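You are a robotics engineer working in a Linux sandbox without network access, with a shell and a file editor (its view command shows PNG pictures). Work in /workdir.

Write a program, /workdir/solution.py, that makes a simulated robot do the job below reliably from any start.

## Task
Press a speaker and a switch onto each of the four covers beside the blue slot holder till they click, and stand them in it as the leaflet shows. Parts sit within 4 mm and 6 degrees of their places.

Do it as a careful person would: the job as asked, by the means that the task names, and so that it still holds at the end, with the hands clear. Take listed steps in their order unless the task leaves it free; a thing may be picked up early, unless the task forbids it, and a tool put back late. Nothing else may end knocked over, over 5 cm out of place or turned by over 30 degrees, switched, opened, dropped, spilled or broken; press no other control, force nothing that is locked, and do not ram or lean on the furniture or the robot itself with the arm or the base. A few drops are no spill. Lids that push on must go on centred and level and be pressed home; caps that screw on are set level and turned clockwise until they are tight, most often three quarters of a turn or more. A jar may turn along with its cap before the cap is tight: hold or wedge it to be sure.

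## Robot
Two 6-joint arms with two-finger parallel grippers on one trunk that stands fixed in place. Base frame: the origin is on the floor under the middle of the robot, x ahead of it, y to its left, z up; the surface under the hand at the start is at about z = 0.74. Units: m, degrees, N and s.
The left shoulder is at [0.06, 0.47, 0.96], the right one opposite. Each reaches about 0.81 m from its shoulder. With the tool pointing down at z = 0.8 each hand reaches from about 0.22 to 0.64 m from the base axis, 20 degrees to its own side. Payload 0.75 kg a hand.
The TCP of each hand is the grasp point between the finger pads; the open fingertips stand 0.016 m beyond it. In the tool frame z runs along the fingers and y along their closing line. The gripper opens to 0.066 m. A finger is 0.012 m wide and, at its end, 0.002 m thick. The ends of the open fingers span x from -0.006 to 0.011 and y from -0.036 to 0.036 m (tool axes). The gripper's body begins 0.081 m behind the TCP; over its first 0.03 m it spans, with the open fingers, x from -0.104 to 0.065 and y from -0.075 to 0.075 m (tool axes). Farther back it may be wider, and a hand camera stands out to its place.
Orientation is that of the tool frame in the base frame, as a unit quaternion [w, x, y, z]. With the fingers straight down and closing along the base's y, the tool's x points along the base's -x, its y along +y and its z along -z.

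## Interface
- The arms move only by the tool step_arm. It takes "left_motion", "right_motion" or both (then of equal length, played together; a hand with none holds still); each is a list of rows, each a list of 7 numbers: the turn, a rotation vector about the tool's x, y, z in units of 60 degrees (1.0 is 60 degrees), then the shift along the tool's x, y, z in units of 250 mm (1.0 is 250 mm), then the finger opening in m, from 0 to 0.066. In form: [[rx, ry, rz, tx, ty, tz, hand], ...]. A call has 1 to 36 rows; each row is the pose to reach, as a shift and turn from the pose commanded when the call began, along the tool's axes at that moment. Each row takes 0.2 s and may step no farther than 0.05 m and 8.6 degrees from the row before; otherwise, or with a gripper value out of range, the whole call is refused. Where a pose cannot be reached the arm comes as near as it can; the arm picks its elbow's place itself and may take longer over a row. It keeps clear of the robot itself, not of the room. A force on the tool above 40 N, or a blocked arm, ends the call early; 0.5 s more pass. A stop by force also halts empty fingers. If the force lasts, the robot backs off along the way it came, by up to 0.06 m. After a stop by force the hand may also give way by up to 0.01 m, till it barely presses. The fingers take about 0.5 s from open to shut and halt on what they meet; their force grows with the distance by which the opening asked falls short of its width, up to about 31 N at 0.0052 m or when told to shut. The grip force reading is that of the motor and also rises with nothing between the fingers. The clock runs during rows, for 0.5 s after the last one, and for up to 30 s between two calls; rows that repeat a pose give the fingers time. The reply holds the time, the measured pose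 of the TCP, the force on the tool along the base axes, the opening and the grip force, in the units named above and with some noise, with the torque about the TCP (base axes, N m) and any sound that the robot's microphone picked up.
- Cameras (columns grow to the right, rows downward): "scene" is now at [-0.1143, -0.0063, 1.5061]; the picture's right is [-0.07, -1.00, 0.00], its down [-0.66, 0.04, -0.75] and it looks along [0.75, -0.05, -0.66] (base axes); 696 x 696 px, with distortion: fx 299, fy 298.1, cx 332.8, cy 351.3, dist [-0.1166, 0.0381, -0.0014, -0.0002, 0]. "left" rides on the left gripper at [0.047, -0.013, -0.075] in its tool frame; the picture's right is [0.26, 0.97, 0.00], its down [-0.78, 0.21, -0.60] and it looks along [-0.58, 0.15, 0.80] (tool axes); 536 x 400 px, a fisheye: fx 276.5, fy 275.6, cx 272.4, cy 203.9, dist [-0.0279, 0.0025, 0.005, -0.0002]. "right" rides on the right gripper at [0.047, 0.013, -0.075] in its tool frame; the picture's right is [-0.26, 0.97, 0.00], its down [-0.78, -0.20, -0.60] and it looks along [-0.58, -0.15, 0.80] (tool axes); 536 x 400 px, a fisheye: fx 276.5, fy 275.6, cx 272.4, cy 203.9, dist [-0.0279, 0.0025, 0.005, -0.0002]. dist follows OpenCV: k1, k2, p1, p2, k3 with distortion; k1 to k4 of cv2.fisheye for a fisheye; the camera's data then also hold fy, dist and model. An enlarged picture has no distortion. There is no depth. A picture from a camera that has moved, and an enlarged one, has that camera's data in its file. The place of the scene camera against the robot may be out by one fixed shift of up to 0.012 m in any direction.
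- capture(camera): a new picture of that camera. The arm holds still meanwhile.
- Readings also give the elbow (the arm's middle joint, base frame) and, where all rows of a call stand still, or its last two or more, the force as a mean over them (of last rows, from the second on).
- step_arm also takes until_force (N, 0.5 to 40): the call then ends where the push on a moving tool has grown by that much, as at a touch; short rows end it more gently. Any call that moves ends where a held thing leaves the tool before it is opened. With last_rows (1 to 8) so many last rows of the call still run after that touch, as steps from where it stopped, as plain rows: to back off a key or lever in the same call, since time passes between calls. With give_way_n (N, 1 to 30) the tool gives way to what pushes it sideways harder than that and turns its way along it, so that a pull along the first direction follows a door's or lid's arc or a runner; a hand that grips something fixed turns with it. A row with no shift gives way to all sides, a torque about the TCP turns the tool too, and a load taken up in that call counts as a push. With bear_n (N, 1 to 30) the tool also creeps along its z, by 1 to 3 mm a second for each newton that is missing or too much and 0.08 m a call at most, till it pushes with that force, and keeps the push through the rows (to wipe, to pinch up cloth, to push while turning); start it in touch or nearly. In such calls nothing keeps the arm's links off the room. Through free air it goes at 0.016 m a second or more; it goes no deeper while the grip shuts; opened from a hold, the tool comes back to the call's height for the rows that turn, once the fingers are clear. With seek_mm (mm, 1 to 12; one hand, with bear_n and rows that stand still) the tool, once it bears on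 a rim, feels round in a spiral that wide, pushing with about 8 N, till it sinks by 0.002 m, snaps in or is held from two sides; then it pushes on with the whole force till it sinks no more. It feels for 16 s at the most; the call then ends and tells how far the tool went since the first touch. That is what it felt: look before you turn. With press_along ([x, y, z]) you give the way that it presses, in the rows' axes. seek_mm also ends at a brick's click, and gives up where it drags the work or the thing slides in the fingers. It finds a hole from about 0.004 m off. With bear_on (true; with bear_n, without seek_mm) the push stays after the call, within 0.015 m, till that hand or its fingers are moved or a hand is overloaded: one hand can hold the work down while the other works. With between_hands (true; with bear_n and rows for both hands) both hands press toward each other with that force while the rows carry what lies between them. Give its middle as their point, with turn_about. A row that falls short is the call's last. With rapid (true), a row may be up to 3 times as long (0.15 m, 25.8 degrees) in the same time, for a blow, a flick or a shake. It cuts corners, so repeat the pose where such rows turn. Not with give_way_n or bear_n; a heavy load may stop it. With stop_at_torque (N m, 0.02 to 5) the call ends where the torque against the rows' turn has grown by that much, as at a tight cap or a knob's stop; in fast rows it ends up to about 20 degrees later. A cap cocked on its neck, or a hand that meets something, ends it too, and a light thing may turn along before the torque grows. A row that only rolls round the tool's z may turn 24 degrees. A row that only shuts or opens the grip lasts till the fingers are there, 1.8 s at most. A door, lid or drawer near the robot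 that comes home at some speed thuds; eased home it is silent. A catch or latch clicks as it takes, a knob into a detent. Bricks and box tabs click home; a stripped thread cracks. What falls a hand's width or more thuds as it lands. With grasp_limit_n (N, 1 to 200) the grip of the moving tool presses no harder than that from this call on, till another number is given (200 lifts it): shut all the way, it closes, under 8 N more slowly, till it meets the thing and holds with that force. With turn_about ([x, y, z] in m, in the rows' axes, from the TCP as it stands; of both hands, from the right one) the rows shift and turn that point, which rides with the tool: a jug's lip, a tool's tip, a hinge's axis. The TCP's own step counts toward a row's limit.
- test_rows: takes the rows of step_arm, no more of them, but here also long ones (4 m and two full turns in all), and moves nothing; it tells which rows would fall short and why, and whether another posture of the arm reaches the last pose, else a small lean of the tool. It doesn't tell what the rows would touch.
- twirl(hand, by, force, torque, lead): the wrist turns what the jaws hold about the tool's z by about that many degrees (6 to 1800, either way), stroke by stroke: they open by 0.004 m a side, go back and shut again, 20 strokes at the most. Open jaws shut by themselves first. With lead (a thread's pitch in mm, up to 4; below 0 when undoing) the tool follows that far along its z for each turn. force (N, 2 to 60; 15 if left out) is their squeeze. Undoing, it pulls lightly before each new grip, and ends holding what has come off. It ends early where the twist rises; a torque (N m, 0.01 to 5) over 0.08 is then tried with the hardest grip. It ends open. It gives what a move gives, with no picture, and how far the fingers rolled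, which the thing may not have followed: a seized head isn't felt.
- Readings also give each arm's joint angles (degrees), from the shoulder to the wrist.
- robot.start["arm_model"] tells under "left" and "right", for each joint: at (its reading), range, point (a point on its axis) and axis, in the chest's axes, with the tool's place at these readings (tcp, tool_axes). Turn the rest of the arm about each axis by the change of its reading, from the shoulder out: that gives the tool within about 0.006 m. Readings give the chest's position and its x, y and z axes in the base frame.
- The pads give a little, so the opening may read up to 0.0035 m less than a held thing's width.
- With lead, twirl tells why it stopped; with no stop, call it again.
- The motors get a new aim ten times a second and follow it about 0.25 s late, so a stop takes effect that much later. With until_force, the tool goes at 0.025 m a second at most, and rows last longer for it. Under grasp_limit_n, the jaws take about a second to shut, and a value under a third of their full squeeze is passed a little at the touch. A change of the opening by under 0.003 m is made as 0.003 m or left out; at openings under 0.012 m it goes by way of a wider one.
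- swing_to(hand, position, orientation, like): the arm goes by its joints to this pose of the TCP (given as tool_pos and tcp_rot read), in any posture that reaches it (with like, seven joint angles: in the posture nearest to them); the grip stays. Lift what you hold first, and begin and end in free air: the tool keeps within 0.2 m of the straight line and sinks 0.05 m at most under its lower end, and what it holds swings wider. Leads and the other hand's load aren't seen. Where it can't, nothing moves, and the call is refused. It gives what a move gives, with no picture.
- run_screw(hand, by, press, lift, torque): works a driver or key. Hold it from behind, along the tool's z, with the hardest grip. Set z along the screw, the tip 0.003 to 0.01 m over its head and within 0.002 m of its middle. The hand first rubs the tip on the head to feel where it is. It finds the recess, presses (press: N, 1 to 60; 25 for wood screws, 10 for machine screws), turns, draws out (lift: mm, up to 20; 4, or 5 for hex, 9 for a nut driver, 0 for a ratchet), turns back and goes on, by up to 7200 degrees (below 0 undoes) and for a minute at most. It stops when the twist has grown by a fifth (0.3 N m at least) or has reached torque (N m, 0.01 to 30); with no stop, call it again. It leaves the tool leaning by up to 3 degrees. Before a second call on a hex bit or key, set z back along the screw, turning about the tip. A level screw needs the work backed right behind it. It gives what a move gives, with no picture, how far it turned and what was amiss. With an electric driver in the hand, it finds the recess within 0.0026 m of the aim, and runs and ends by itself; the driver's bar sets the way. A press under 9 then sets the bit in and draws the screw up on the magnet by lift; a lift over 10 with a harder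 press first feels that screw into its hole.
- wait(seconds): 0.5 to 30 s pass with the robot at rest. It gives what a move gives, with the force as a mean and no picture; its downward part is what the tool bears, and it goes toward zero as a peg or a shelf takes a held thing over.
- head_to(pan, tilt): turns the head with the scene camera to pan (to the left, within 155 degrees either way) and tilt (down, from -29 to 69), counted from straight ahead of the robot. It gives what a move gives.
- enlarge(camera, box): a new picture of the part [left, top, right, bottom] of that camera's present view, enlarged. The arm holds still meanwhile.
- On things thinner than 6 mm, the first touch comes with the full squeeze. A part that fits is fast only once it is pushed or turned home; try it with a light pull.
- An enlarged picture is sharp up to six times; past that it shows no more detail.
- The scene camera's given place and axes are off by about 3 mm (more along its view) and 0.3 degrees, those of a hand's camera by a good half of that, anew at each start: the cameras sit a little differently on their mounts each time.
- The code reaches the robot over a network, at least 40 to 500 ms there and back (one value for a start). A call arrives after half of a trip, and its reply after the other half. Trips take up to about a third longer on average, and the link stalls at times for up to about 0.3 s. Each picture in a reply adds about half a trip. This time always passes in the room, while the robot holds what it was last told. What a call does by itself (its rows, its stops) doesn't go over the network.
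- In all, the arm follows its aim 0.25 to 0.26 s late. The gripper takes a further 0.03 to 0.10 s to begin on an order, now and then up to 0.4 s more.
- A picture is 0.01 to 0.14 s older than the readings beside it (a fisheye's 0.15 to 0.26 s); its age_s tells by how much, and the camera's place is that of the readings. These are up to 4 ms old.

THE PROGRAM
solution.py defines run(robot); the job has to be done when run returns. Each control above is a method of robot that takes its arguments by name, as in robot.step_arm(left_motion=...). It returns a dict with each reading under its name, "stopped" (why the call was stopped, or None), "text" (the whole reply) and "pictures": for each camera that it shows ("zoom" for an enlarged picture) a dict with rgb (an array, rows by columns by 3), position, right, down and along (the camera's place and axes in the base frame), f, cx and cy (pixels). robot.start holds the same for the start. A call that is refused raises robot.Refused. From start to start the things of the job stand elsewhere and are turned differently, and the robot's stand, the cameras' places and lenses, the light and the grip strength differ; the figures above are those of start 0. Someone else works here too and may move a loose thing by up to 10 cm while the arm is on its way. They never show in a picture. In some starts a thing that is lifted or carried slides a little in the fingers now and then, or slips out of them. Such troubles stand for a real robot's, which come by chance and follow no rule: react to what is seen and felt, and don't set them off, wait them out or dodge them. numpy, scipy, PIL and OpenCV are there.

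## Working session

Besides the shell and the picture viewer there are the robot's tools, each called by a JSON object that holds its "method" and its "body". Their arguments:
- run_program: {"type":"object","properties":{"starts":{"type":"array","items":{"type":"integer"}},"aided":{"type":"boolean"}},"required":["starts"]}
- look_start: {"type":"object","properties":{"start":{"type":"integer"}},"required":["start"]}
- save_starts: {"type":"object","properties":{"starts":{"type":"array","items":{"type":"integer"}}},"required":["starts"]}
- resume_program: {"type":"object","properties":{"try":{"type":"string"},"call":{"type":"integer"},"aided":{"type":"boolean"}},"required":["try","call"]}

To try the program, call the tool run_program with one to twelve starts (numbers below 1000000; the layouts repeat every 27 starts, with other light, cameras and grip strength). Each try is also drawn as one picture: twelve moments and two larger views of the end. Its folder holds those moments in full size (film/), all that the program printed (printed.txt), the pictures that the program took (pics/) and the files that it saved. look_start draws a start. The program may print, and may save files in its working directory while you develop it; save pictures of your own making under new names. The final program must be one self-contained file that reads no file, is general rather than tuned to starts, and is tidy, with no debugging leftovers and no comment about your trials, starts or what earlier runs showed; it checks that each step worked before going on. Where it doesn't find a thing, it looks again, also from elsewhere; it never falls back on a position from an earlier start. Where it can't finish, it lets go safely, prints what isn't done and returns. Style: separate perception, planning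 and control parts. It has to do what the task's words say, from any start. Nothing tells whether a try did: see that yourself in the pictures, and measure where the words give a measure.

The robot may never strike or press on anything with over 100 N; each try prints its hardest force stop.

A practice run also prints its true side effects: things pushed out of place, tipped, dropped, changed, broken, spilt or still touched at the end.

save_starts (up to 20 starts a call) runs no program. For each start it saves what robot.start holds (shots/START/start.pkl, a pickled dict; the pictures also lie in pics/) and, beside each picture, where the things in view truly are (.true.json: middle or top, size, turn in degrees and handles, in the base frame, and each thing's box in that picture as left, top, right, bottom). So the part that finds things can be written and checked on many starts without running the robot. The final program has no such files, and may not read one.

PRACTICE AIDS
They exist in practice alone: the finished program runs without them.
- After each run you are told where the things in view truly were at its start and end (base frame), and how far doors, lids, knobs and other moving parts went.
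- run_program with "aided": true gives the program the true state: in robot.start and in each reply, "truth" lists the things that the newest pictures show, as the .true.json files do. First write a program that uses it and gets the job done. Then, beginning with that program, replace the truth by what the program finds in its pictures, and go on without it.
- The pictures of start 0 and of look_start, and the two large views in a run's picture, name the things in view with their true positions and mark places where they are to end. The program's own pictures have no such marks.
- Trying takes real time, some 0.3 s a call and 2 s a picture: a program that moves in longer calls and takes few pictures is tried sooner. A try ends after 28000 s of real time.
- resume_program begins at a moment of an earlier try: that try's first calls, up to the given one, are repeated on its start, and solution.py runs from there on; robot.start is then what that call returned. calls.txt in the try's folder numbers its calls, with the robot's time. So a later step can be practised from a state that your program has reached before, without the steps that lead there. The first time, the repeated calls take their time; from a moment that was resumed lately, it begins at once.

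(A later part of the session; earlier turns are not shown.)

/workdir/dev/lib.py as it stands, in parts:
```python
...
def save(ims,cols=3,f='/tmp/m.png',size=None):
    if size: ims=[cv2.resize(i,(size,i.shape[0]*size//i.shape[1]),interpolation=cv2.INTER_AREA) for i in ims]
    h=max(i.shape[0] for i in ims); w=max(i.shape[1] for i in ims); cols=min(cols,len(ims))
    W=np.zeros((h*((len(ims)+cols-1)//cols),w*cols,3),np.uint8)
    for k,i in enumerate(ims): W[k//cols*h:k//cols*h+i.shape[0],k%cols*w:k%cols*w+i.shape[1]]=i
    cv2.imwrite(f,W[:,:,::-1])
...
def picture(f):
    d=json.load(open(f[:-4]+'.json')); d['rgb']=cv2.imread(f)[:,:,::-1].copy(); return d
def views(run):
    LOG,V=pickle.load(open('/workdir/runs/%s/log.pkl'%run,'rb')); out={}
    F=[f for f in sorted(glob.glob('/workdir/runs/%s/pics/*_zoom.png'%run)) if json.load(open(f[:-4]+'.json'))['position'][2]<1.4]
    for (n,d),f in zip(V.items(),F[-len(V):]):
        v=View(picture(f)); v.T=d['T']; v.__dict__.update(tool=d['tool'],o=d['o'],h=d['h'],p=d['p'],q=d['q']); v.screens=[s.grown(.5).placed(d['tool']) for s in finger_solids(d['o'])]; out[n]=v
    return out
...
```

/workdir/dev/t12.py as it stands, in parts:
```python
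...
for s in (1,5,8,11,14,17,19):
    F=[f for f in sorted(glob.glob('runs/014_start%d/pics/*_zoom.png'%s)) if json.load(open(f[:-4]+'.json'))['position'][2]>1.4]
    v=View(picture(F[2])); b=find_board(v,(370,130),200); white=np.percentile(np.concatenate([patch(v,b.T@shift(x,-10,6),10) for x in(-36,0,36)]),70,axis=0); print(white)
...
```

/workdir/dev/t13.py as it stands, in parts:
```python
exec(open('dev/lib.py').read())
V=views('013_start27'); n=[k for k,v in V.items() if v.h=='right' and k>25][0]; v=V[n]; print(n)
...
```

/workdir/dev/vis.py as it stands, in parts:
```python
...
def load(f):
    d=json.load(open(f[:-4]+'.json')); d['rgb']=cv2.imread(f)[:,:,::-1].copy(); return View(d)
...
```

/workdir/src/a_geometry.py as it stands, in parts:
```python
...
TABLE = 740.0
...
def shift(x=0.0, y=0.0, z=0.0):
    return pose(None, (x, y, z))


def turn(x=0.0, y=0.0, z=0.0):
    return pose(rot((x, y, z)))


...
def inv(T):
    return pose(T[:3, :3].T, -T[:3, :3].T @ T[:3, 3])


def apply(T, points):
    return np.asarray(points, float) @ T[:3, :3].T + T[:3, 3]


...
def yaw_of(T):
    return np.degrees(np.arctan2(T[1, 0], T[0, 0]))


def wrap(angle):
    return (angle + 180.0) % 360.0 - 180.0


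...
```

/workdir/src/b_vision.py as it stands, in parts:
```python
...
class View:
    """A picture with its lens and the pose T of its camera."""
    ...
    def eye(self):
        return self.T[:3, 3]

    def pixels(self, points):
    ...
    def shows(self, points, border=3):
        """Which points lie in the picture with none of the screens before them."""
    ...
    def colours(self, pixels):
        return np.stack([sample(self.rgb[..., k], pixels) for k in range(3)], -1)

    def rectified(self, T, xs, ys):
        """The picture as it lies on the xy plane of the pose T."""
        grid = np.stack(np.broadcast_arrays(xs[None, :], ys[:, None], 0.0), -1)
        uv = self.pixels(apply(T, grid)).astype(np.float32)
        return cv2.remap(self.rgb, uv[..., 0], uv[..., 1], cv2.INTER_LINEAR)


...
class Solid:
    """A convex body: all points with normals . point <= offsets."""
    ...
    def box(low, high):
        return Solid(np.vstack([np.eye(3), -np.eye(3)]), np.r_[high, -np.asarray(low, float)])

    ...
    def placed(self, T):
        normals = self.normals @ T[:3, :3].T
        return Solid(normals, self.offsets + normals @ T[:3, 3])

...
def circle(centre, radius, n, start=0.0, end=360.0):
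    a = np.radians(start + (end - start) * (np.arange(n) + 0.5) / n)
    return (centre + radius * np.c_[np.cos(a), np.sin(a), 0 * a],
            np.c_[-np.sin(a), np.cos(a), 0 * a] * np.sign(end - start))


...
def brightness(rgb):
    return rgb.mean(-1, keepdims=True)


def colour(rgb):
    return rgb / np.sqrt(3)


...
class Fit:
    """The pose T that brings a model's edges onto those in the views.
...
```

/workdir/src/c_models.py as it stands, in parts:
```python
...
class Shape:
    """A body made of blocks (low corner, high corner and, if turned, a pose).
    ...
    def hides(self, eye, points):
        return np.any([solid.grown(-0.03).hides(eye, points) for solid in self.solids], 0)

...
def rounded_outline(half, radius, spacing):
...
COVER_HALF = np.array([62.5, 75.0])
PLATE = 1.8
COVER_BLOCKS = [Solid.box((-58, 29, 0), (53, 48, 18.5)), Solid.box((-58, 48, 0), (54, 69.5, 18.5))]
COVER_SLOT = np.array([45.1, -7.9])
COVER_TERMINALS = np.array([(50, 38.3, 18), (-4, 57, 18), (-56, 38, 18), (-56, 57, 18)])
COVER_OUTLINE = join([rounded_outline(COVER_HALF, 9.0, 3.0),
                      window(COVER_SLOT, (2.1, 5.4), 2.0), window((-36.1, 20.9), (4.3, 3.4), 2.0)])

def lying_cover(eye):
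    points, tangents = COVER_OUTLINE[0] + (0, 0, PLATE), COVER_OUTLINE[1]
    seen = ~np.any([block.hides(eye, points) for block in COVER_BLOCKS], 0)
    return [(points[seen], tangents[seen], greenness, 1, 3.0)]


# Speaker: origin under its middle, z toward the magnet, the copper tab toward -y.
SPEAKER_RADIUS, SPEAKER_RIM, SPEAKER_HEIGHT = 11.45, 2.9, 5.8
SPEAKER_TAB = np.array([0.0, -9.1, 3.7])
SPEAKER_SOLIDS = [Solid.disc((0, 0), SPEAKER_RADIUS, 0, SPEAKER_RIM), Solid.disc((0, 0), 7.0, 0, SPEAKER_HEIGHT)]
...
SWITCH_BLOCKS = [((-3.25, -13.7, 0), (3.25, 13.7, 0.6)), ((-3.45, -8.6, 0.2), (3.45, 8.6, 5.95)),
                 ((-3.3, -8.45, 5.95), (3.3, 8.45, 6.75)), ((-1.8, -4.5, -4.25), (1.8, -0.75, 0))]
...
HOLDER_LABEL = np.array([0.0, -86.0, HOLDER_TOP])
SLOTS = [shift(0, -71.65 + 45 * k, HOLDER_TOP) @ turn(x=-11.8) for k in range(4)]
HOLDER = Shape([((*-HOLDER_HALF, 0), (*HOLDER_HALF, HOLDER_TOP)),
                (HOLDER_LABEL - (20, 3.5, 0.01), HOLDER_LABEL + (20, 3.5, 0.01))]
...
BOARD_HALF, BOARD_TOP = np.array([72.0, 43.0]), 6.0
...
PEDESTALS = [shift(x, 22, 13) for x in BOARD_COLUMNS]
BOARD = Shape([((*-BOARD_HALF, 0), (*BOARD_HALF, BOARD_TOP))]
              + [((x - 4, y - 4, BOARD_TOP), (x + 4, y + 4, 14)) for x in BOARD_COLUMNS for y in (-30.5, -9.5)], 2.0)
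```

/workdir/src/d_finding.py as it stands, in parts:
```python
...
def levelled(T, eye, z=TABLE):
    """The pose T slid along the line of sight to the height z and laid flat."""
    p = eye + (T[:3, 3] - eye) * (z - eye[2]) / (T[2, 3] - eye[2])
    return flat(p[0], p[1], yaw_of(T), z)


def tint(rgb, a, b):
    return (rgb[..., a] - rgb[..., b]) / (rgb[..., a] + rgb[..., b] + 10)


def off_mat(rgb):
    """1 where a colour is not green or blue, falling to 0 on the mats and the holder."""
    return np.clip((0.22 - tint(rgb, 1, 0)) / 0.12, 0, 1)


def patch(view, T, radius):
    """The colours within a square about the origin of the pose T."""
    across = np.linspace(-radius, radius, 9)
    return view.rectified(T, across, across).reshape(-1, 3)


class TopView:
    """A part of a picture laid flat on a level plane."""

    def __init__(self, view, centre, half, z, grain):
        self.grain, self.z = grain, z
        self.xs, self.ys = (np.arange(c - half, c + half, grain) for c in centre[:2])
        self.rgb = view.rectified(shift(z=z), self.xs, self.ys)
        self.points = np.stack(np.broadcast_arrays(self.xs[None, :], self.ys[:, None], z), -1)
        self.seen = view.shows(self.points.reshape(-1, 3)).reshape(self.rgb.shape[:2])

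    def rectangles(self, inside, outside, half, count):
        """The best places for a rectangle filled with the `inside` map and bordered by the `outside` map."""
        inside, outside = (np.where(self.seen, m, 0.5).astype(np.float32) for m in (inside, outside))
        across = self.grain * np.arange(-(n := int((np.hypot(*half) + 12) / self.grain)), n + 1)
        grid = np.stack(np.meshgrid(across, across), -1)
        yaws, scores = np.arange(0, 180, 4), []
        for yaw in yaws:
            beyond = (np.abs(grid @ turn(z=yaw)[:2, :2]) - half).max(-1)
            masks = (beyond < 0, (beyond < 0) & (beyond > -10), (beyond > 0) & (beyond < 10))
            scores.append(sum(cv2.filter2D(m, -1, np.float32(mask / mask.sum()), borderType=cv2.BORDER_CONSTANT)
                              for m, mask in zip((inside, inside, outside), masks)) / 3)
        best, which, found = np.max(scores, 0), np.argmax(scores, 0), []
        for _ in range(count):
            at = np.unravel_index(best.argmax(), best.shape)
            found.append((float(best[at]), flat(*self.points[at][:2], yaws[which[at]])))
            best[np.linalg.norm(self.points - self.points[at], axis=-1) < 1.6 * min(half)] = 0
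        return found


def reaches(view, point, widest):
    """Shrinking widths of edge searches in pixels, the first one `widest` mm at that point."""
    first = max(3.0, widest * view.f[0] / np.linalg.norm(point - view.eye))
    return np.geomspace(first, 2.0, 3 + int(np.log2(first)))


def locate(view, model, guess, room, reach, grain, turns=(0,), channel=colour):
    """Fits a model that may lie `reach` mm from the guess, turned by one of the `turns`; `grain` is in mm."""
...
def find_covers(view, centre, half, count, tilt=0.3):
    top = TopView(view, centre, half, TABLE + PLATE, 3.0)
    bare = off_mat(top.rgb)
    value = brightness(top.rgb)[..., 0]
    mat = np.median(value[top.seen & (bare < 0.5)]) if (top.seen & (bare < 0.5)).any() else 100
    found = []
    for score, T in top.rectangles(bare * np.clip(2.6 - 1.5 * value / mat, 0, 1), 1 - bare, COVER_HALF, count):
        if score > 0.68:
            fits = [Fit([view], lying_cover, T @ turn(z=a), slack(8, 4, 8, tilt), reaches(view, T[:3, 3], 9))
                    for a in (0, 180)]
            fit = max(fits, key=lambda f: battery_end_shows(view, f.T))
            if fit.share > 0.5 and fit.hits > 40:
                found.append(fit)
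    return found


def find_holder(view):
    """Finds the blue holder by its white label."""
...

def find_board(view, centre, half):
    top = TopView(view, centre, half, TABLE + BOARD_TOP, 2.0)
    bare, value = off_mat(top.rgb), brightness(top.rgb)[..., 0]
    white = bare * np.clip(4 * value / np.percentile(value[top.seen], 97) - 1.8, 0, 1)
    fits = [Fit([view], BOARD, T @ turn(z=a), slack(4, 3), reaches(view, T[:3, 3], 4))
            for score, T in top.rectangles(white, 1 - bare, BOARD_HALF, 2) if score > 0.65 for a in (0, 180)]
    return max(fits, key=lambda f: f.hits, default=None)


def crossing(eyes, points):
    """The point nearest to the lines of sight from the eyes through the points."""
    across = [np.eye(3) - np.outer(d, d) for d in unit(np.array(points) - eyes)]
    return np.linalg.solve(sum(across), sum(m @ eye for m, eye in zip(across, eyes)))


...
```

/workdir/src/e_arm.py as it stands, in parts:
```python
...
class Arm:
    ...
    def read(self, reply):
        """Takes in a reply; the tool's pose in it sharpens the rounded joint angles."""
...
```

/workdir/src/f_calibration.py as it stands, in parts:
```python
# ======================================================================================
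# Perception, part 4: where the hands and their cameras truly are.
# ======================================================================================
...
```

View /tmp/m.png

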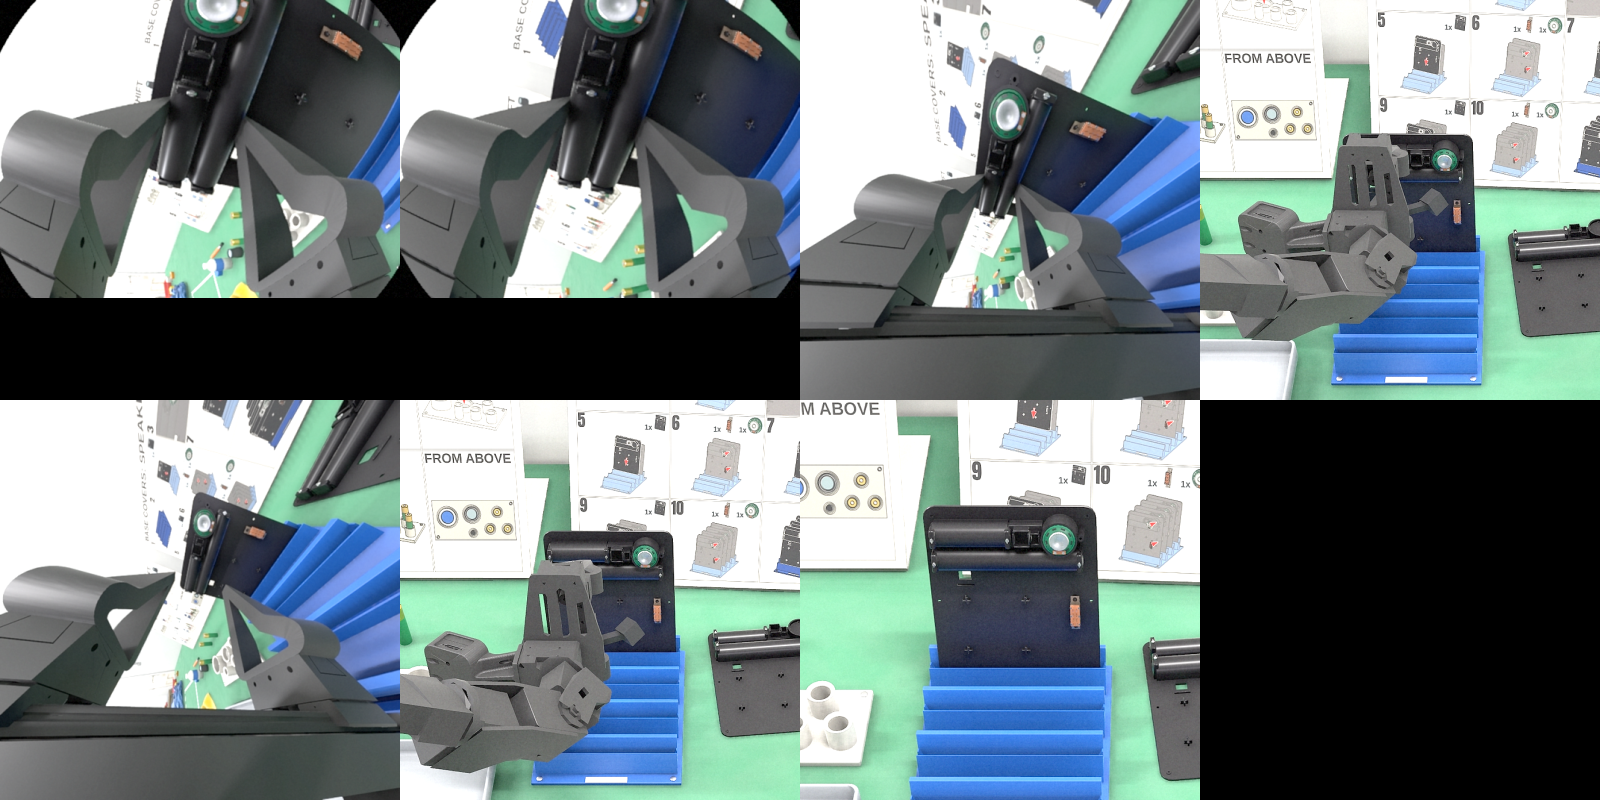

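```bash
cd /workdir && cp -r src /workdir/src_old1 && python3 - <<'E'
import re
p='src/d_finding.py'; s=open(p).read()
old=s[s.index('class TopView:'):s.index('    def rectangles(')]
new='''class TopView:
    """Pictures laid flat on a level plane; later ones lie over earlier ones."""

    def __init__(self, views, centre, half, z, grain):
        self.grain = grain
        xs, ys = (np.arange(c - h, c + h, grain) for c, h in zip(centre, np.broadcast_to(half, 2)))
        self.points = np.stack(np.broadcast_arrays(xs[None, :], ys[:, None], z), -1)
        self.rgb, self.seen = np.zeros(self.points.shape, np.float32), np.zeros(self.points.shape[:2], bool)
        for view in views:
            seen = view.shows(self.points.reshape(-1, 3)).reshape(self.seen.shape)
            self.rgb[seen] = view.rectified(shift(z=z), xs, ys)[seen]
            self.seen |= seen

'''
s=s.replace(old,new).replace('TopView(view,','TopView([view],')
open(p,'w').write(s)
E
cat > dev/t14.py <<'E'
exec(open('dev/lib.py').read())
def scene_views(s):
    return [View(picture(f)) for f in sorted(glob.glob('runs/014_start%d/pics/*_zoom.png'%s)) if json.load(open(f[:-4]+'.json'))['position'][2]>1.4]
ims=[]
for s in (1,14,19):
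    V=scene_views(s); H=levelled(find_holder(V[0]).T,V[0].eye); print(len(V),V[0].rgb.shape,H[:3,3])
    b=find_board(V[2],apply(H,(0,-180,0)),200); white=np.percentile(np.concatenate([patch(V[2],b.T@shift(x,-10,6),10) for x in(-36,0,36)]),70,axis=0)
    top=TopView(V[1:3],H[:2,3]+(-60,-170),(290,430),TABLE+8,1.0)
    ims.append(np.clip(top.rgb/white*220,0,255).astype(np.uint8)[::-1])
save(ims,3,size=500)
E
python3 dev/t14.py
```

```text
4 (696, 696, 3) [540.81 101.35 740.  ]
4 (696, 696, 3) [495.27  57.45 740.  ]
4 (696, 696, 3) [552.59 171.99 740.  ]
```

View /tmp/m.png

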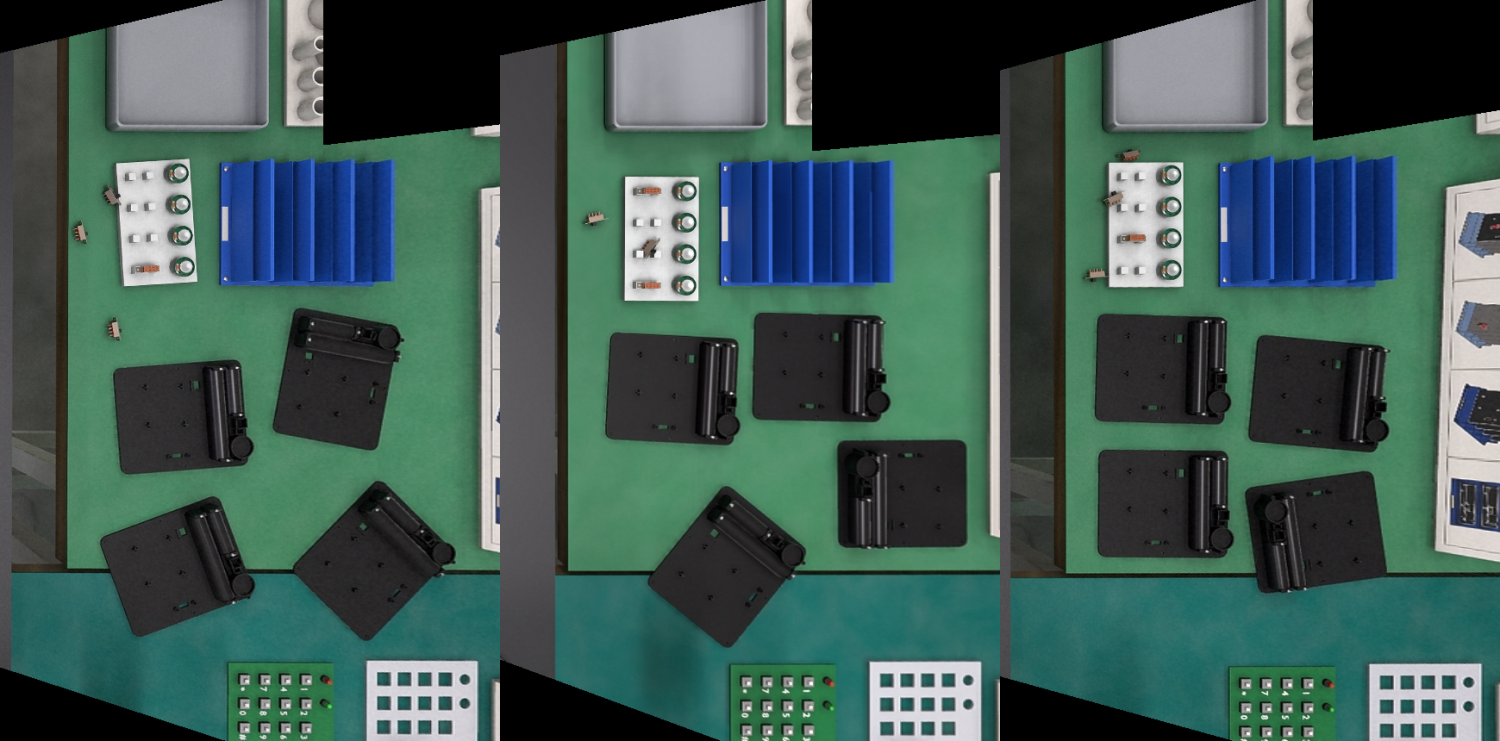

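```bash
cd /workdir && python3 - <<'E'
p='src/c_models.py'; s=open(p).read()
s=s.replace('''def lying_cover(eye):
    points, tangents = COVER_OUTLINE[0] + (0, 0, PLATE), COVER_OUTLINE[1]
    seen = ~np.any([block.hides(eye, points) for block in COVER_BLOCKS], 0)
    return [(points[seen], tangents[seen], greenness, 1, 3.0)]
''','''def lying_cover(eye):
    points, tangents = COVER_OUTLINE[0] + (0, 0, PLATE), COVER_OUTLINE[1]
    seen = ~np.any([block.hides(eye, points) for block in COVER_BLOCKS], 0)
    return [(points[seen], tangents[seen], greenness, 1, 3.0)]


def raised_cover(eye):
    return [(*lying_cover(eye)[0][:2], strongest_colour, 1, 2.5)]
''')
s=s.replace('''COVER_TERMINALS =''','''COVER_POSTS = [(-36.5, 2), (7.5, 2), (-38.5, -40.5), (5.5, -40.5)]
SEATS = {"speaker": shift(36.1, 56, 16.3), "switch": shift(*COVER_SLOT, 5.0)}
COVER_TERMINALS =''')
s=s.replace('''HOLDER = Shape(''','''STANDS = [slot @ shift(0, 1.5, COVER_HALF[1] + 1) @ turn(x=90) for slot in SLOTS[::-1]]
HOLDER = Shape(''')
s=s.rstrip()+'''


def block(low, high):
    return np.where(Shape.CORNERS, high, low).astype(float)


# The room that each kind of thing takes, as the corners of convex bodies; a glint is a switch seen from afar.
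HULLS = {
    "cover": [np.vstack([rounded_outline(COVER_HALF, 9.0, 30.0)[0] + (0, 0, z) for z in (0, PLATE)]),
              block((-60, 29.5, 0), (54, 65, 18.5)), circle((36.1, 56, 22), 14, 12)[0],
              block((41.5, -21.6, 0), (48.6, 5.8, 15.3))] + [circle((x, y, 10), 3.5, 8)[0] for x, y in COVER_POSTS],
    "speaker": [np.vstack([circle((0, 0, z), SPEAKER_RADIUS, 12)[0] for z in (0, SPEAKER_RIM)]),
                circle((0, 0, SPEAKER_HEIGHT), 7.0, 12)[0]],
    "switch": [block(*corners) for corners in SWITCH_BLOCKS] + [block((-1.7, -6.5, 6.75), (1.7, 6.5, 10.3))],
    "glint": [circle((0, 0, 4), 14, 12)[0]],
    "holder": HOLDER.corners,
    "board": BOARD.corners + [circle(T[:3, 3], 9, 12)[0] for T in PEDESTALS],
}


'''
open(p,'w').write(s)
p='src/b_vision.py'; s=open(p).read()
s=s.replace('''def colour(rgb):''','''def strongest_colour(rgb):
    return rgb.max(-1, keepdims=True)


def colour(rgb):''')
open(p,'w').write(s)
p='src/d_finding.py'; s=open(p).read()
s=s.replace('''def patch(view''','''def warmth(rgb):
    """How much a colour is that of copper."""
    return np.minimum(tint(rgb, 0, 2) / 1.5, tint(rgb, 0, 1))


def patch(view''')
s=s.replace('''def crossing(eyes''','''def turned_to_tab(view, T):
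    """The pose T of a speaker, turned to where the picture shows its copper tab."""
    angles = np.arange(0, 360, 4)
    ring = np.array([[apply(T @ turn(z=a), SPEAKER_TAB + (x, y, 0)) for x in (-3.5, -2, 2, 3.5) for y in (-0.6, 0.6)]
                     for a in angles])
    redness = tint(view.colours(view.pixels(ring)), 0, 1).mean(1)
    return T @ turn(z=angles[gaussian_filter1d(redness, 2, mode="wrap").argmax()])


def fit_speaker(view, guess, room, reach):
    T = turned_to_tab(view, locate(view, speaker, guess, room, reach, 0.4).T)
    fit = Fit([view], speaker, T, room, reaches(view, T[:3, 3], 1.2))
    return fit if fit.share > 0.3 else None


def crossing(eyes''')
open(p,'w').write(s)
E
cat > src/d_scene.py <<'E'
# ======================================================================================
# Perception, part 4: the table as a whole.
# ======================================================================================

class Thing:
    def __init__(self, kind, T):
        self.kind, self.T = kind, T

    @property
    def at(self):
        return self.T[:3, 3]

    def hulls(self):
        return [apply(self.T, hull) for hull in HULLS[self.kind]]


class Relief:
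    """The height over the table of what lies on it, on a grid of 1 mm."""
    BEYOND = 100.0

    def __init__(self, origin, heights):
        self.origin, self.heights = origin, heights

    def cells(self, points):
        return np.int32(np.round(points[..., :2] - self.origin))

    def add(self, things):
        for hull in sorted((hull for thing in things for hull in thing.hulls()), key=lambda hull: hull[:, 2].max()):
            low, high = np.maximum(self.cells(hull.min(0)), 0), np.maximum(self.cells(hull.max(0)) + 1, 0)
            part = self.heights[low[1]:high[1], low[0]:high[0]]
            if part.size:
                mask = cv2.fillConvexPoly(np.zeros(part.shape, np.uint8), cv2.convexHull(self.cells(hull) - low), 1)
                np.maximum(part, mask * np.float32(hull[:, 2].max() - TABLE), out=part)
        return self

    def at(self, points):
        x, y = np.moveaxis(self.cells(points), -1, 0)
        rows, columns = self.heights.shape
        heights = self.heights[np.clip(y, 0, rows - 1), np.clip(x, 0, columns - 1)]
        return np.where((y < 0) | (y >= rows), np.maximum(heights, self.BEYOND), heights)

    def clearance(self, points):
        return (points[..., 2] - TABLE - self.at(points)).min(-1)

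    def widened(self, by):
        return Relief(self.origin, cv2.dilate(self.heights, disc(by)))

    def landing(self, eye, point, height):
        """Where the line of sight through the point comes down to `height` over what lies there."""
        line = eye + (point - eye) * ((np.arange(TABLE + 30, TABLE, -0.5) - eye[2]) / (point[2] - eye[2]))[:, None]
        return line[np.argmax(line[:, 2] <= TABLE + self.at(line) + height)]


def disc(radius):
    return cv2.getStructuringElement(cv2.MORPH_ELLIPSE, (2 * radius + 1, 2 * radius + 1))


def ring_mean(image, inner, outer):
    radii = np.hypot(*np.mgrid[-outer:outer + 1, -outer:outer + 1])
    ring = np.float32((radii >= inner) & (radii <= outer))
    return cv2.filter2D(np.float32(image), -1, ring / ring.sum())


class Scene:
    """The things on the table, from a wide picture of the covers and a closer one of the parts board."""
    CLUTTER = 25.0

    def __init__(self, wide, close, holder, standing):
        self.eye = close.eye
        self.fixed = [Thing("holder", holder)] + [Thing("cover", holder @ T) for T in STANDS[:standing]]
        centre = apply(holder, (220, -60, 0))
        self.covers = [Thing("cover", levelled(fit.T, wide.eye)) for fit in find_covers(wide, centre, 340, 7)]
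        self.boards = [Thing("board", fit.T) for fit in find_boards(close, apply(holder, (0, -180, 0)), 220)]
        self.top = TopView([wide, close], holder[:2, 3] + (-70, -150), (310, 450), TABLE + 8, 1.0)
        self.origin = self.top.points[0, 0, :2]
        green = np.uint8(self.top.seen & (off_mat(cv2.GaussianBlur(self.top.rgb, (0, 0), 1)) < 0.5))
        self.table = np.maximum.accumulate(cv2.morphologyEx(green, cv2.MORPH_OPEN, disc(2)), 1) > 0
        self.speakers, self.switches = self.find_parts(close)
        self.clutter = self.find_clutter(green)

    @property
    def things(self):
        return self.fixed + self.covers + self.boards + self.speakers + self.switches

    def relief(self, *without):
        return Relief(self.origin, self.clutter.copy()).add([t for t in self.things if t not in without])

    def bare(self, things):
        return Relief(self.origin, np.zeros(self.table.shape, np.float32)).add(things)

    def find_parts(self, view):
        """Speakers show as a bright magnet in a dark green ring, and switches by their copper."""
        top, ground = self.top, self.bare(self.covers + self.boards)
        white = np.percentile(patch(view, self.fixed[0].T @ shift(*HOLDER_LABEL), 2.5), 80, axis=0)
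        if self.boards:
            white = np.percentile(patch(view, self.boards[0].T @ shift(0, -10, BOARD_TOP), 25), 70, axis=0)
        rgb = cv2.GaussianBlur(top.rgb, (0, 0), 1) * (200 / white)
        value, bare = brightness(rgb)[..., 0] / 200, off_mat(rgb)
        magnets = (ring_mean(value * bare, 0, 5) - ring_mean(value, 8, 11)) * np.sqrt(ring_mean(1 - bare, 8, 11))
        peaks = (magnets == cv2.dilate(magnets, disc(10))) & (magnets > 0.15) & self.table
        speakers = [Thing("speaker", turned_to_tab(view, self.speaker_under(p, ground)))
                    for p in top.points[peaks] if self.in_the_open(p)]
        copper = np.uint8((warmth(rgb) > 0.025) & self.table & ~(cv2.dilate(np.uint8(peaks), disc(15)) > 0))
        count, labels, stats, _ = cv2.connectedComponentsWithStats(cv2.morphologyEx(copper, cv2.MORPH_CLOSE, disc(2)))
        glints = [top.points[labels == k].mean(0) for k in range(1, count)
                  if stats[k, cv2.CC_STAT_AREA] >= 40 and stats[k, 2:4].max() <= 45]
        filled = Relief(self.origin, cv2.morphologyEx(ground.heights, cv2.MORPH_CLOSE, disc(3)))
        return speakers, [Thing("glint", shift(*filled.landing(self.eye, p, 5.0))) for p in glints if self.in_the_open(p)]

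    def speaker_under(self, point, ground):
        """The pose of a speaker whose magnet lies on the line of sight through the point."""
        return shift(*ground.landing(self.eye, point, SPEAKER_HEIGHT) - (0, 0, SPEAKER_HEIGHT))

    def in_the_open(self, point):
        """Whether a point of the top view lies short of the leaflets and isn't hidden by the holder's load."""
        holder = self.fixed[0].T
        rack = Solid.box((-75, -90, 0), (75, 110, 160 if self.fixed[1:] else 40)).placed(holder)
        standing = [Solid.box((-70, -75, -5), (70, 80, 25)).placed(thing.T) for thing in self.fixed[1:]]
        return apply(inv(holder), point)[1] < 190 and not any(s.hides(self.eye, point) for s in standing)

    def find_clutter(self, green):
        """Heights assumed for all that is neither mat nor a known thing, the leaflets behind included."""
        known = np.zeros_like(green)
        for hull in (hull for thing in self.things for hull in thing.hulls()):
            seen_at = self.eye + (hull - self.eye) * (TABLE + 8 - self.eye[2]) / (hull[:, 2:] - self.eye[2])
            cv2.fillConvexPoly(known, cv2.convexHull(np.int32(np.vstack([hull, seen_at])[:, :2] - self.origin)), 1)
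        unknown = np.uint8(self.table & (green == 0) & (cv2.dilate(known, disc(6)) == 0))
        heights = self.CLUTTER * np.float32(cv2.morphologyEx(unknown, cv2.MORPH_OPEN, disc(5)))
        heights[apply(inv(self.fixed[0].T), self.top.points)[..., 1] > 228] = 300
        return heights


E
sed -i '/rack = Solid.box/d' src/d_scene.py
python3 - <<'E'
p='/workdir/src/d_finding.py'; s=open(p).read()
s=s.replace('def find_board(','def find_boards(').replace("    return max(fits, key=lambda f: f.hits, default=None)","    return [fit for fit in sorted(fits, key=lambda f: f.hits)[-1:] if fit.share > 0.3]")
open(p,'w').write(s)
E
sed -i 's/Perception, part 4: where the hands/Perception, part 5: where the hands/' src/f_calibration.py
cat > dev/t14.py <<'E'
exec(open('dev/lib.py').read())
def scene_views(s):
    return [View(picture(f)) for f in sorted(glob.glob('runs/014_start%d/pics/*_zoom.png'%s)) if json.load(open(f[:-4]+'.json'))['position'][2]>1.4]
ims=[]; SC={}
for s in (1,5,8,11,14,17,19):
    V=scene_views(s); H=levelled(find_holder(V[0]).T,V[0].eye); t=time.time()
    sc=Scene(V[1],V[2],H,0); SC[s]=sc; th=json.load(open('shots/%d/pics/000_scene.true.json'%s))['things']
    b=[x for x in th if 'parts board' in x['name']][0]; off=np.r_[sc.boards[0].at[:2]-1000*np.array(b['centre'][:2]),0]
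    print(s,'%.1f s'%(time.time()-t),len(sc.covers),len(sc.speakers),len(sc.switches),'board share %.2f'%find_boards(V[2],sc.boards[0].at,100)[0].share)
    for L,n in((sc.speakers,'speaker'),(sc.switches,'switch')):
        T=[x for x in th if n in x['name']]; out=[]
        for p in L:
            x=min(T,key=lambda x:np.linalg.norm(1000*np.array(x['centre'])-p.at+off)); out.append('%s%s'%((p.at-off-1000*np.array(x['centre'])).round(),'%d'%wrap(yaw_of(p.T)-x['yaw']) if n=='speaker' else ''))
        print('   ',*out)
    r=sc.relief(); ims.append(np.dstack([np.clip(r.heights*8,0,255),sc.table*60+np.clip(r.heights*4,0,190),sc.clutter*5%256]).astype(np.uint8)[::-1])
save(ims,4,size=380); pickle.dump(SC,open('dev/scenes.pkl','wb'))
E
python3 dev/t14.py
```

```text
1 2.4 s 4 55 4 board share 0.54
    [ 149. -536.  -16.]-114 [  77. -535.  -16.]178 [ 101. -535.  -16.]37 [ 125. -535.  -16.]-2 [ 274. -535.  -16.]86 [ 298. -535.  -16.]86 [ 223. -534.  -16.]86 [ 250. -534.  -16.]86 [ 263. -521.  -16.]86 [ 286. -521.  -16.]86 [ 310. -521.  -16.]86 [ 239. -520.  -16.]86 [ 149. -508.  -16.]-114 [  77. -507.  -16.]178 [ 101. -507.  -16.]37 [ 125. -507.  -16.]-2 [ 251. -507.  -16.]86 [ 274. -507.  -16.]86 [ 298. -507.  -16.]86 [ 322. -507.  -16.]86 [ 223. -506.  -16.]86 [ 262. -493.  -16.]86 [ 286. -493.  -16.]86 [ 310. -493.  -16.]86 [ 239. -492.  -16.]86 [  77. -480.  -16.]178 [ 125. -480.  -16.]-2 [ 149. -480.  -16.]-114 [ 101. -479.  -16.]37 [ 274. -479.  -16.]86 [ 298. -479.  -16.]86 [ 322. -479.  -16.]86 [ 223. -478.  -16.]86 [ 251. -478.  -16.]86 [ 239. -464.  -16.]86 [ 262. -464.  -16.]86 [ 286. -464.  -16.]86 [ 310. -464.  -16.]86 [ 223. -462.  -16.]86 [-75. -70. -16.]-2 [-63. -16. -10.]-162 [ -8. -14. -10.]-22 [ 12. -12. -10.]-66 [-2.  1. -3.]5 [ 11. -16. -10.]1 [-1.  0. -3.]1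 [ 57.   2. -16.]-102 [ 11. -16. -10.]-2 [ 59.  -6. -16.]94 [-1.  1. -3.]5 [ 12. -15. -10.]5 [-0.  0. -3.]5 [-64.   8. -10.]114 [-15.  11. -10.]18 [ 11.  13. -10.]66
    [ 247. -409.    2.] [ 3.  0. -6.] [-1.  1.  2.] [ 1. -1. -2.]
5 2.4 s 4 55 3 board share 0.72
    [  90. -546.  -15.]156 [  94. -535.  -16.]132 [ 118. -535.  -16.]-24 [ 144. -534.  -16.]16 [ 167. -534.  -16.]47 [ 243. -532.  -16.]92 [ 269. -532.  -16.]92 [ 293. -532.  -16.]92 [ 317. -532.  -16.]92 [ 257. -518.  -16.]92 [ 281. -518.  -16.]92 [ 305. -518.  -16.]92 [ 329. -518.  -16.]92 [  94. -507.  -16.]132 [ 118. -507.  -16.]-24 [ 143. -506.  -16.]0 [ 167. -506.  -16.]47 [ 243. -504.  -16.]92 [ 269. -504.  -16.]92 [ 293. -504.  -16.]92 [ 317. -504.  -16.]92 [ 257. -491.  -16.]92 [ 281. -490.  -16.]92 [ 305. -490.  -16.]92 [ 329. -490.  -16.]92 [  94. -479.  -16.]132 [ 118. -479.  -16.]-24 [ 143. -479.  -16.]0 [ 167. -478.  -16.]47 [ 243. -477.  -16.]92 [ 269. -477.  -16.]92 [ 293. -476.  -16.]92 [ 317. -476.  -16.]92 [ 256. -460.  -16.]92 [ 305. -460.  -16.]92 [ 329. -460.  -16.]92 [ 241. -459.  -16.]92 [ 13. -14. -10.]4 [-15. -13. -10.]-75 [-93. -10. -16.]-140 [-0.  0. -3.]4 [ 13. -14. -10.]72 [-0.  1. -3.]4 [ 65.   4. -16.]-96 [ 12. -15. -10.]20 [ 64.  -4. -16.]100 [-0.  0. -3.]0 [ 13. -14. -10.]72 [-0.  1. -3.]4 [307.   4. -16.]-35 [-63.  13. -10.]172 [-32.  13. -10.]88 [ 14.  13. -10.]60 [-101.   48.  -16.]128 [138.  67. -16.]-128
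    [ 286. -471.    2.] [ 0. -1. -2.] [-9. -1.  2.]
8 2.3 s 4 62 4 board share 0.71
    [  84. -539.  -15.]-163 [ 249. -539.  -15.]93 [ 273. -539.  -15.]93 [ 297. -539.  -15.]93 [ 321. -539.  -15.]93 [  88. -527.  -16.]-179 [ 112. -527.  -16.]125 [ 137. -527.  -16.]85 [ 161. -527.  -16.]-19 [ 236. -526.  -16.]93 [ 264. -526.  -16.]93 [ 287. -526.  -16.]93 [ 311. -526.  -16.]93 [ 252. -512.  -16.]93 [ 275. -512.  -16.]93 [ 299. -512.  -16.]93 [ 323. -512.  -16.]93 [  89. -499.  -16.]-179 [ 113. -499.  -16.]-115 [ 137. -499.  -16.]85 [ 161. -499.  -16.]29 [ 264. -499.  -16.]93 [ 311. -499.  -16.]93 [ 236. -498.  -16.]93 [ 287. -498.  -16.]93 [ 336. -498.  -16.]93 [ 276. -485.  -16.]93 [ 299. -485.  -16.]93 [ 324. -485.  -16.]93 [ 252. -484.  -16.]93 [  89. -471.  -16.]-179 [ 113. -471.  -16.]-115 [ 137. -471.  -16.]85 [ 161. -471.  -16.]29 [ 264. -471.  -16.]93 [ 288. -471.  -16.]93 [ 311. -471.  -16.]93 [ 236. -470.  -16.]93 [ 336. -469.  -16.]93 [ 252. -456.  -16.]93 [ 276. -456.  -16.]93 [ 300. -456.  -16.]93 [ 324. -456.  -16.]93 [ 236. -454.  -16.]93 [ 12. -15. -10.]5 [-99. -11. -16.]-139 [-1.  0. -3.]5 [ 12. -14. -10.]25 [-1.  1. -3.]1 [ 63.  12. -16.]-95 [ 12. -13. -10.]57 [-1.  1. -3.]5 [ 61.   4. -16.]101 [ 12. -13. -10.]25 [295. -12. -16.]29 [-1.  1. -3.]1 [ 14.  12. -10.]48 [-13.  14. -10.]33 [-63.  15. -10.]177 [135.  75. -16.]-151 [135. 224. -16.]165 [155. 226. -16.]77
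    [ 222. -485.   -5.] [-0. -1.  1.] [-0.  1. -2.] [ 5.  1. -3.]
11 2.4 s 4 62 10 board share 0.63
    [ 238. -563.  -15.]92 [ 262. -563.  -15.]92 [ 286. -563.  -15.]92 [ 310. -563.  -15.]92 [  77. -553.  -16.]156 [ 102. -553.  -16.]-180 [ 126. -553.  -16.]28 [ 150. -553.  -16.]0 [ 252. -552.  -16.]92 [ 276. -552.  -16.]92 [ 300. -552.  -16.]92 [ 226. -551.  -16.]92 [ 240. -538.  -16.]92 [ 264. -538.  -16.]92 [ 288. -538.  -16.]92 [ 312. -538.  -16.]92 [  77. -525.  -16.]156 [ 102. -525.  -16.]-180 [ 127. -525.  -16.]28 [ 150. -525.  -16.]0 [ 226. -524.  -16.]92 [ 252. -524.  -16.]92 [ 276. -524.  -16.]92 [ 300. -524.  -16.]92 [ 324. -524.  -16.]92 [ 240. -510.  -16.]92 [ 264. -510.  -16.]92 [ 288. -510.  -16.]92 [ 312. -510.  -16.]92 [  77. -497.  -16.]156 [ 103. -497.  -16.]-180 [ 127. -497.  -16.]28 [ 151. -497.  -16.]0 [ 226. -496.  -16.]92 [ 252. -496.  -16.]92 [ 276. -496.  -16.]92 [ 300. -496.  -16.]92 [ 325. -496.  -16.]92 [ 240. -481.  -16.]92 [ 264. -481.  -16.]92 [ 289. -481.  -16.]92 [ 312. -481.  -16.]92 [ 226. -479.  -16.]92 [ 12. -15. -10.]4 [-16. -14. -10.]-16 [-65. -11. -10.]-160 [-106.   -1.  -16.]-144 [-0.  0. -3.]4 [ 12. -16. -10.]11 [ 54. -12. -16.]-96 [-0. -0. -3.]0 [ 54.  16. -16.]100 [ 12. -16. -10.]7 [ 1.  0. -3.]4 [ 13. -14. -10.]16 [ 1. -0. -3.]0 [-15.  12. -10.]47 [ 15.  12. -10.]56 [-63.  13. -10.]172 [129.  50. -16.]-116 [129. 201. -16.]120 [145. 202. -16.]108
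    [ 212. -478.   -3.] [ 240. -372.   16.] [ -39. -241.   16.] [  10. -239.   16.] [ 287. -123.   -2.] [ 307. -107.   19.] [255. -89.  -2.] [ 1. -1. -3.] [ 4.  1. -6.] [ 5. -1. -4.]
14 2.3 s 4 59 5 board share 0.80
    [ 239. -528.  -15.]90 [ 263. -528.  -15.]90 [ 287. -528.  -15.]90 [ 312. -528.  -15.]90 [  79. -517.  -16.]-178 [ 103. -517.  -16.]-66 [ 128. -517.  -16.]166 [ 152. -517.  -16.]-178 [ 227. -515.  -16.]90 [ 253. -515.  -16.]90 [ 277. -515.  -16.]90 [ 301. -515.  -16.]90 [ 241. -501.  -16.]90 [ 265. -501.  -16.]90 [ 289. -501.  -16.]90 [ 313. -501.  -16.]90 [  79. -489.  -16.]-178 [ 103. -489.  -16.]-62 [ 126. -489.  -16.]-178 [ 152. -489.  -16.]-178 [ 227. -487.  -16.]90 [ 253. -487.  -16.]90 [ 277. -487.  -16.]90 [ 301. -487.  -16.]90 [ 325. -487.  -16.]90 [ 241. -473.  -16.]90 [ 265. -473.  -16.]90 [ 289. -473.  -16.]90 [ 313. -473.  -16.]90 [  79. -461.  -16.]-178 [ 102. -461.  -16.]70 [ 126. -461.  -16.]-178 [ 152. -461.  -16.]-178 [ 227. -459.  -16.]90 [ 253. -459.  -16.]90 [ 277. -459.  -16.]90 [ 301. -459.  -16.]90 [ 325. -459.  -16.]90 [ 241. -444.  -16.]90 [ 265. -444.  -16.]90 [ 289. -444.  -16.]90 [ 313. -444.  -16.]90 [ 226. -443.  -16.]90 [ -7. -13. -10.]-22 [ 13. -13. -10.]-94 [ 1.  1. -3.]5 [ 12. -14. -10.]26 [-0.  1. -3.]5 [ 12. -15. -10.]18 [ 51. -13. -16.]-102 [-0.  1. -3.]2 [-100.    7.  -16.]-162 [ 51.  15. -16.]102 [ 12. -14. -10.]22 [-0.  1. -3.]5 [-63.  13. -10.]170 [-31.  13. -10.]82 [-14.  14. -10.]18 [ 13.  14. -10.]62
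    [ 217. -463.  -12.] [ 4. -0. -6.] [-1.  1. -1.] [-7. -1.  2.] [193. 211. -12.]
17 2.4 s 4 56 6 board share 0.49
    [  76. -521.  -16.]-176 [ 100. -520.  -16.]120 [ 124. -520.  -16.]-72 [ 148. -520.  -16.]120 [ 223. -519.  -16.]92 [ 249. -519.  -16.]92 [ 273. -519.  -16.]92 [ 297. -519.  -16.]92 [ 237. -505.  -16.]92 [ 262. -505.  -16.]92 [ 285. -505.  -16.]92 [ 310. -505.  -16.]92 [  76. -493.  -16.]-176 [ 100. -492.  -16.]120 [ 124. -492.  -16.]-72 [ 148. -492.  -16.]120 [ 223. -491.  -16.]92 [ 249. -491.  -16.]92 [ 273. -491.  -16.]92 [ 297. -491.  -16.]92 [ 322. -491.  -16.]92 [ 237. -477.  -16.]92 [ 261. -477.  -16.]92 [ 285. -477.  -16.]92 [ 310. -477.  -16.]92 [  76. -465.  -16.]-176 [ 100. -465.  -16.]-112 [ 124. -465.  -16.]76 [ 148. -465.  -16.]120 [ 223. -463.  -16.]92 [ 249. -463.  -16.]92 [ 273. -463.  -16.]92 [ 297. -463.  -16.]92 [ 322. -463.  -16.]92 [ 238. -448.  -16.]92 [ 261. -448.  -16.]92 [ 285. -448.  -16.]92 [ 310. -448.  -16.]92 [ 222. -447.  -16.]92 [-115.  -78.  -16.]-16 [ 11. -14. -10.]4 [-65. -10. -10.]-108 [-1.  0. -3.]4 [-96.  17. -16.]-20 [ 11. -17. -10.]7 [-0.  1. -3.]4 [ 46. -20. -16.]-100 [ 10. -17. -10.]4 [-1. -0. -3.]4 [ 46.   8. -16.]104 [ 11. -16. -10.]7 [-1. -1. -3.]0 [ 13.  12. -10.]60 [-64.  13. -10.]156 [-33.  13. -10.]96 [121.  77. -16.]-116
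    [ 287. -385.    2.] [ 302. -174.   12.] [  62. -101.   -4.] [ 1. -0.  0.] [-10.  -1.   2.] [187. 201. -12.]
19 2.3 s 4 61 4 board share 0.63
    [ 257. -546.  -15.]90 [ 281. -546.  -15.]90 [ 305. -546.  -15.]90 [ 329. -546.  -15.]90 [  96. -537.  -16.]114 [ 120. -537.  -16.]-30 [ 144. -537.  -16.]-18 [ 168. -537.  -16.]-26 [ 270. -536.  -16.]90 [ 294. -536.  -16.]90 [ 244. -535.  -16.]90 [ 318. -535.  -16.]90 [ 258. -521.  -16.]90 [ 282. -521.  -16.]90 [ 306. -521.  -16.]90 [ 330. -521.  -16.]90 [  96. -509.  -16.]114 [ 120. -509.  -16.]-30 [ 144. -509.  -16.]-18 [ 168. -509.  -16.]-26 [ 244. -508.  -16.]90 [ 270. -508.  -16.]90 [ 294. -507.  -16.]90 [ 318. -507.  -16.]90 [ 343. -507.  -16.]90 [ 258. -494.  -16.]90 [ 282. -494.  -16.]90 [ 306. -493.  -16.]90 [ 330. -493.  -16.]90 [  96. -481.  -16.]114 [ 120. -481.  -16.]-30 [ 144. -481.  -16.]-18 [ 168. -481.  -16.]-26 [ 244. -480.  -16.]90 [ 270. -480.  -16.]90 [ 318. -480.  -16.]90 [ 294. -479.  -16.]90 [ 343. -479.  -16.]90 [ 258. -465.  -16.]90 [ 282. -464.  -16.]90 [ 306. -464.  -16.]90 [ 330. -464.  -16.]90 [ 243. -463.  -16.]90 [-64. -15. -10.]-166 [ 12. -15. -10.]2 [-79.  -3. -16.]178 [ 0. -0. -3.]5 [ 12. -15. -10.]18 [ 0. -1. -3.]2 [ 70.   4. -16.]-98 [ 12. -14. -10.]18 [ 69.  -4. -16.]106 [ 0. -0. -3.]5 [332. -15. -16.]-82 [ 12. -14. -10.]14 [-65. -10. -10.]142 [ 0.  0. -3.]2 [-64.  10. -10.]174 [-17.  11. -10.]74 [ 13.  12. -10.]54 [146.  67. -16.]-134
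    [ 271. -478.    2.] [ 3.  1. -6.] [ 1. -3.  2.] [ 1. -1.  1.]/workdir/src/d_scene.py:99: RuntimeWarning: invalid value encountered in sqrt
  magnets = (ring_mean(value * bare, 0, 5) - ring_mean(value, 8, 11)) * np.sqrt(ring_mean(1 - bare, 8, 11))
```

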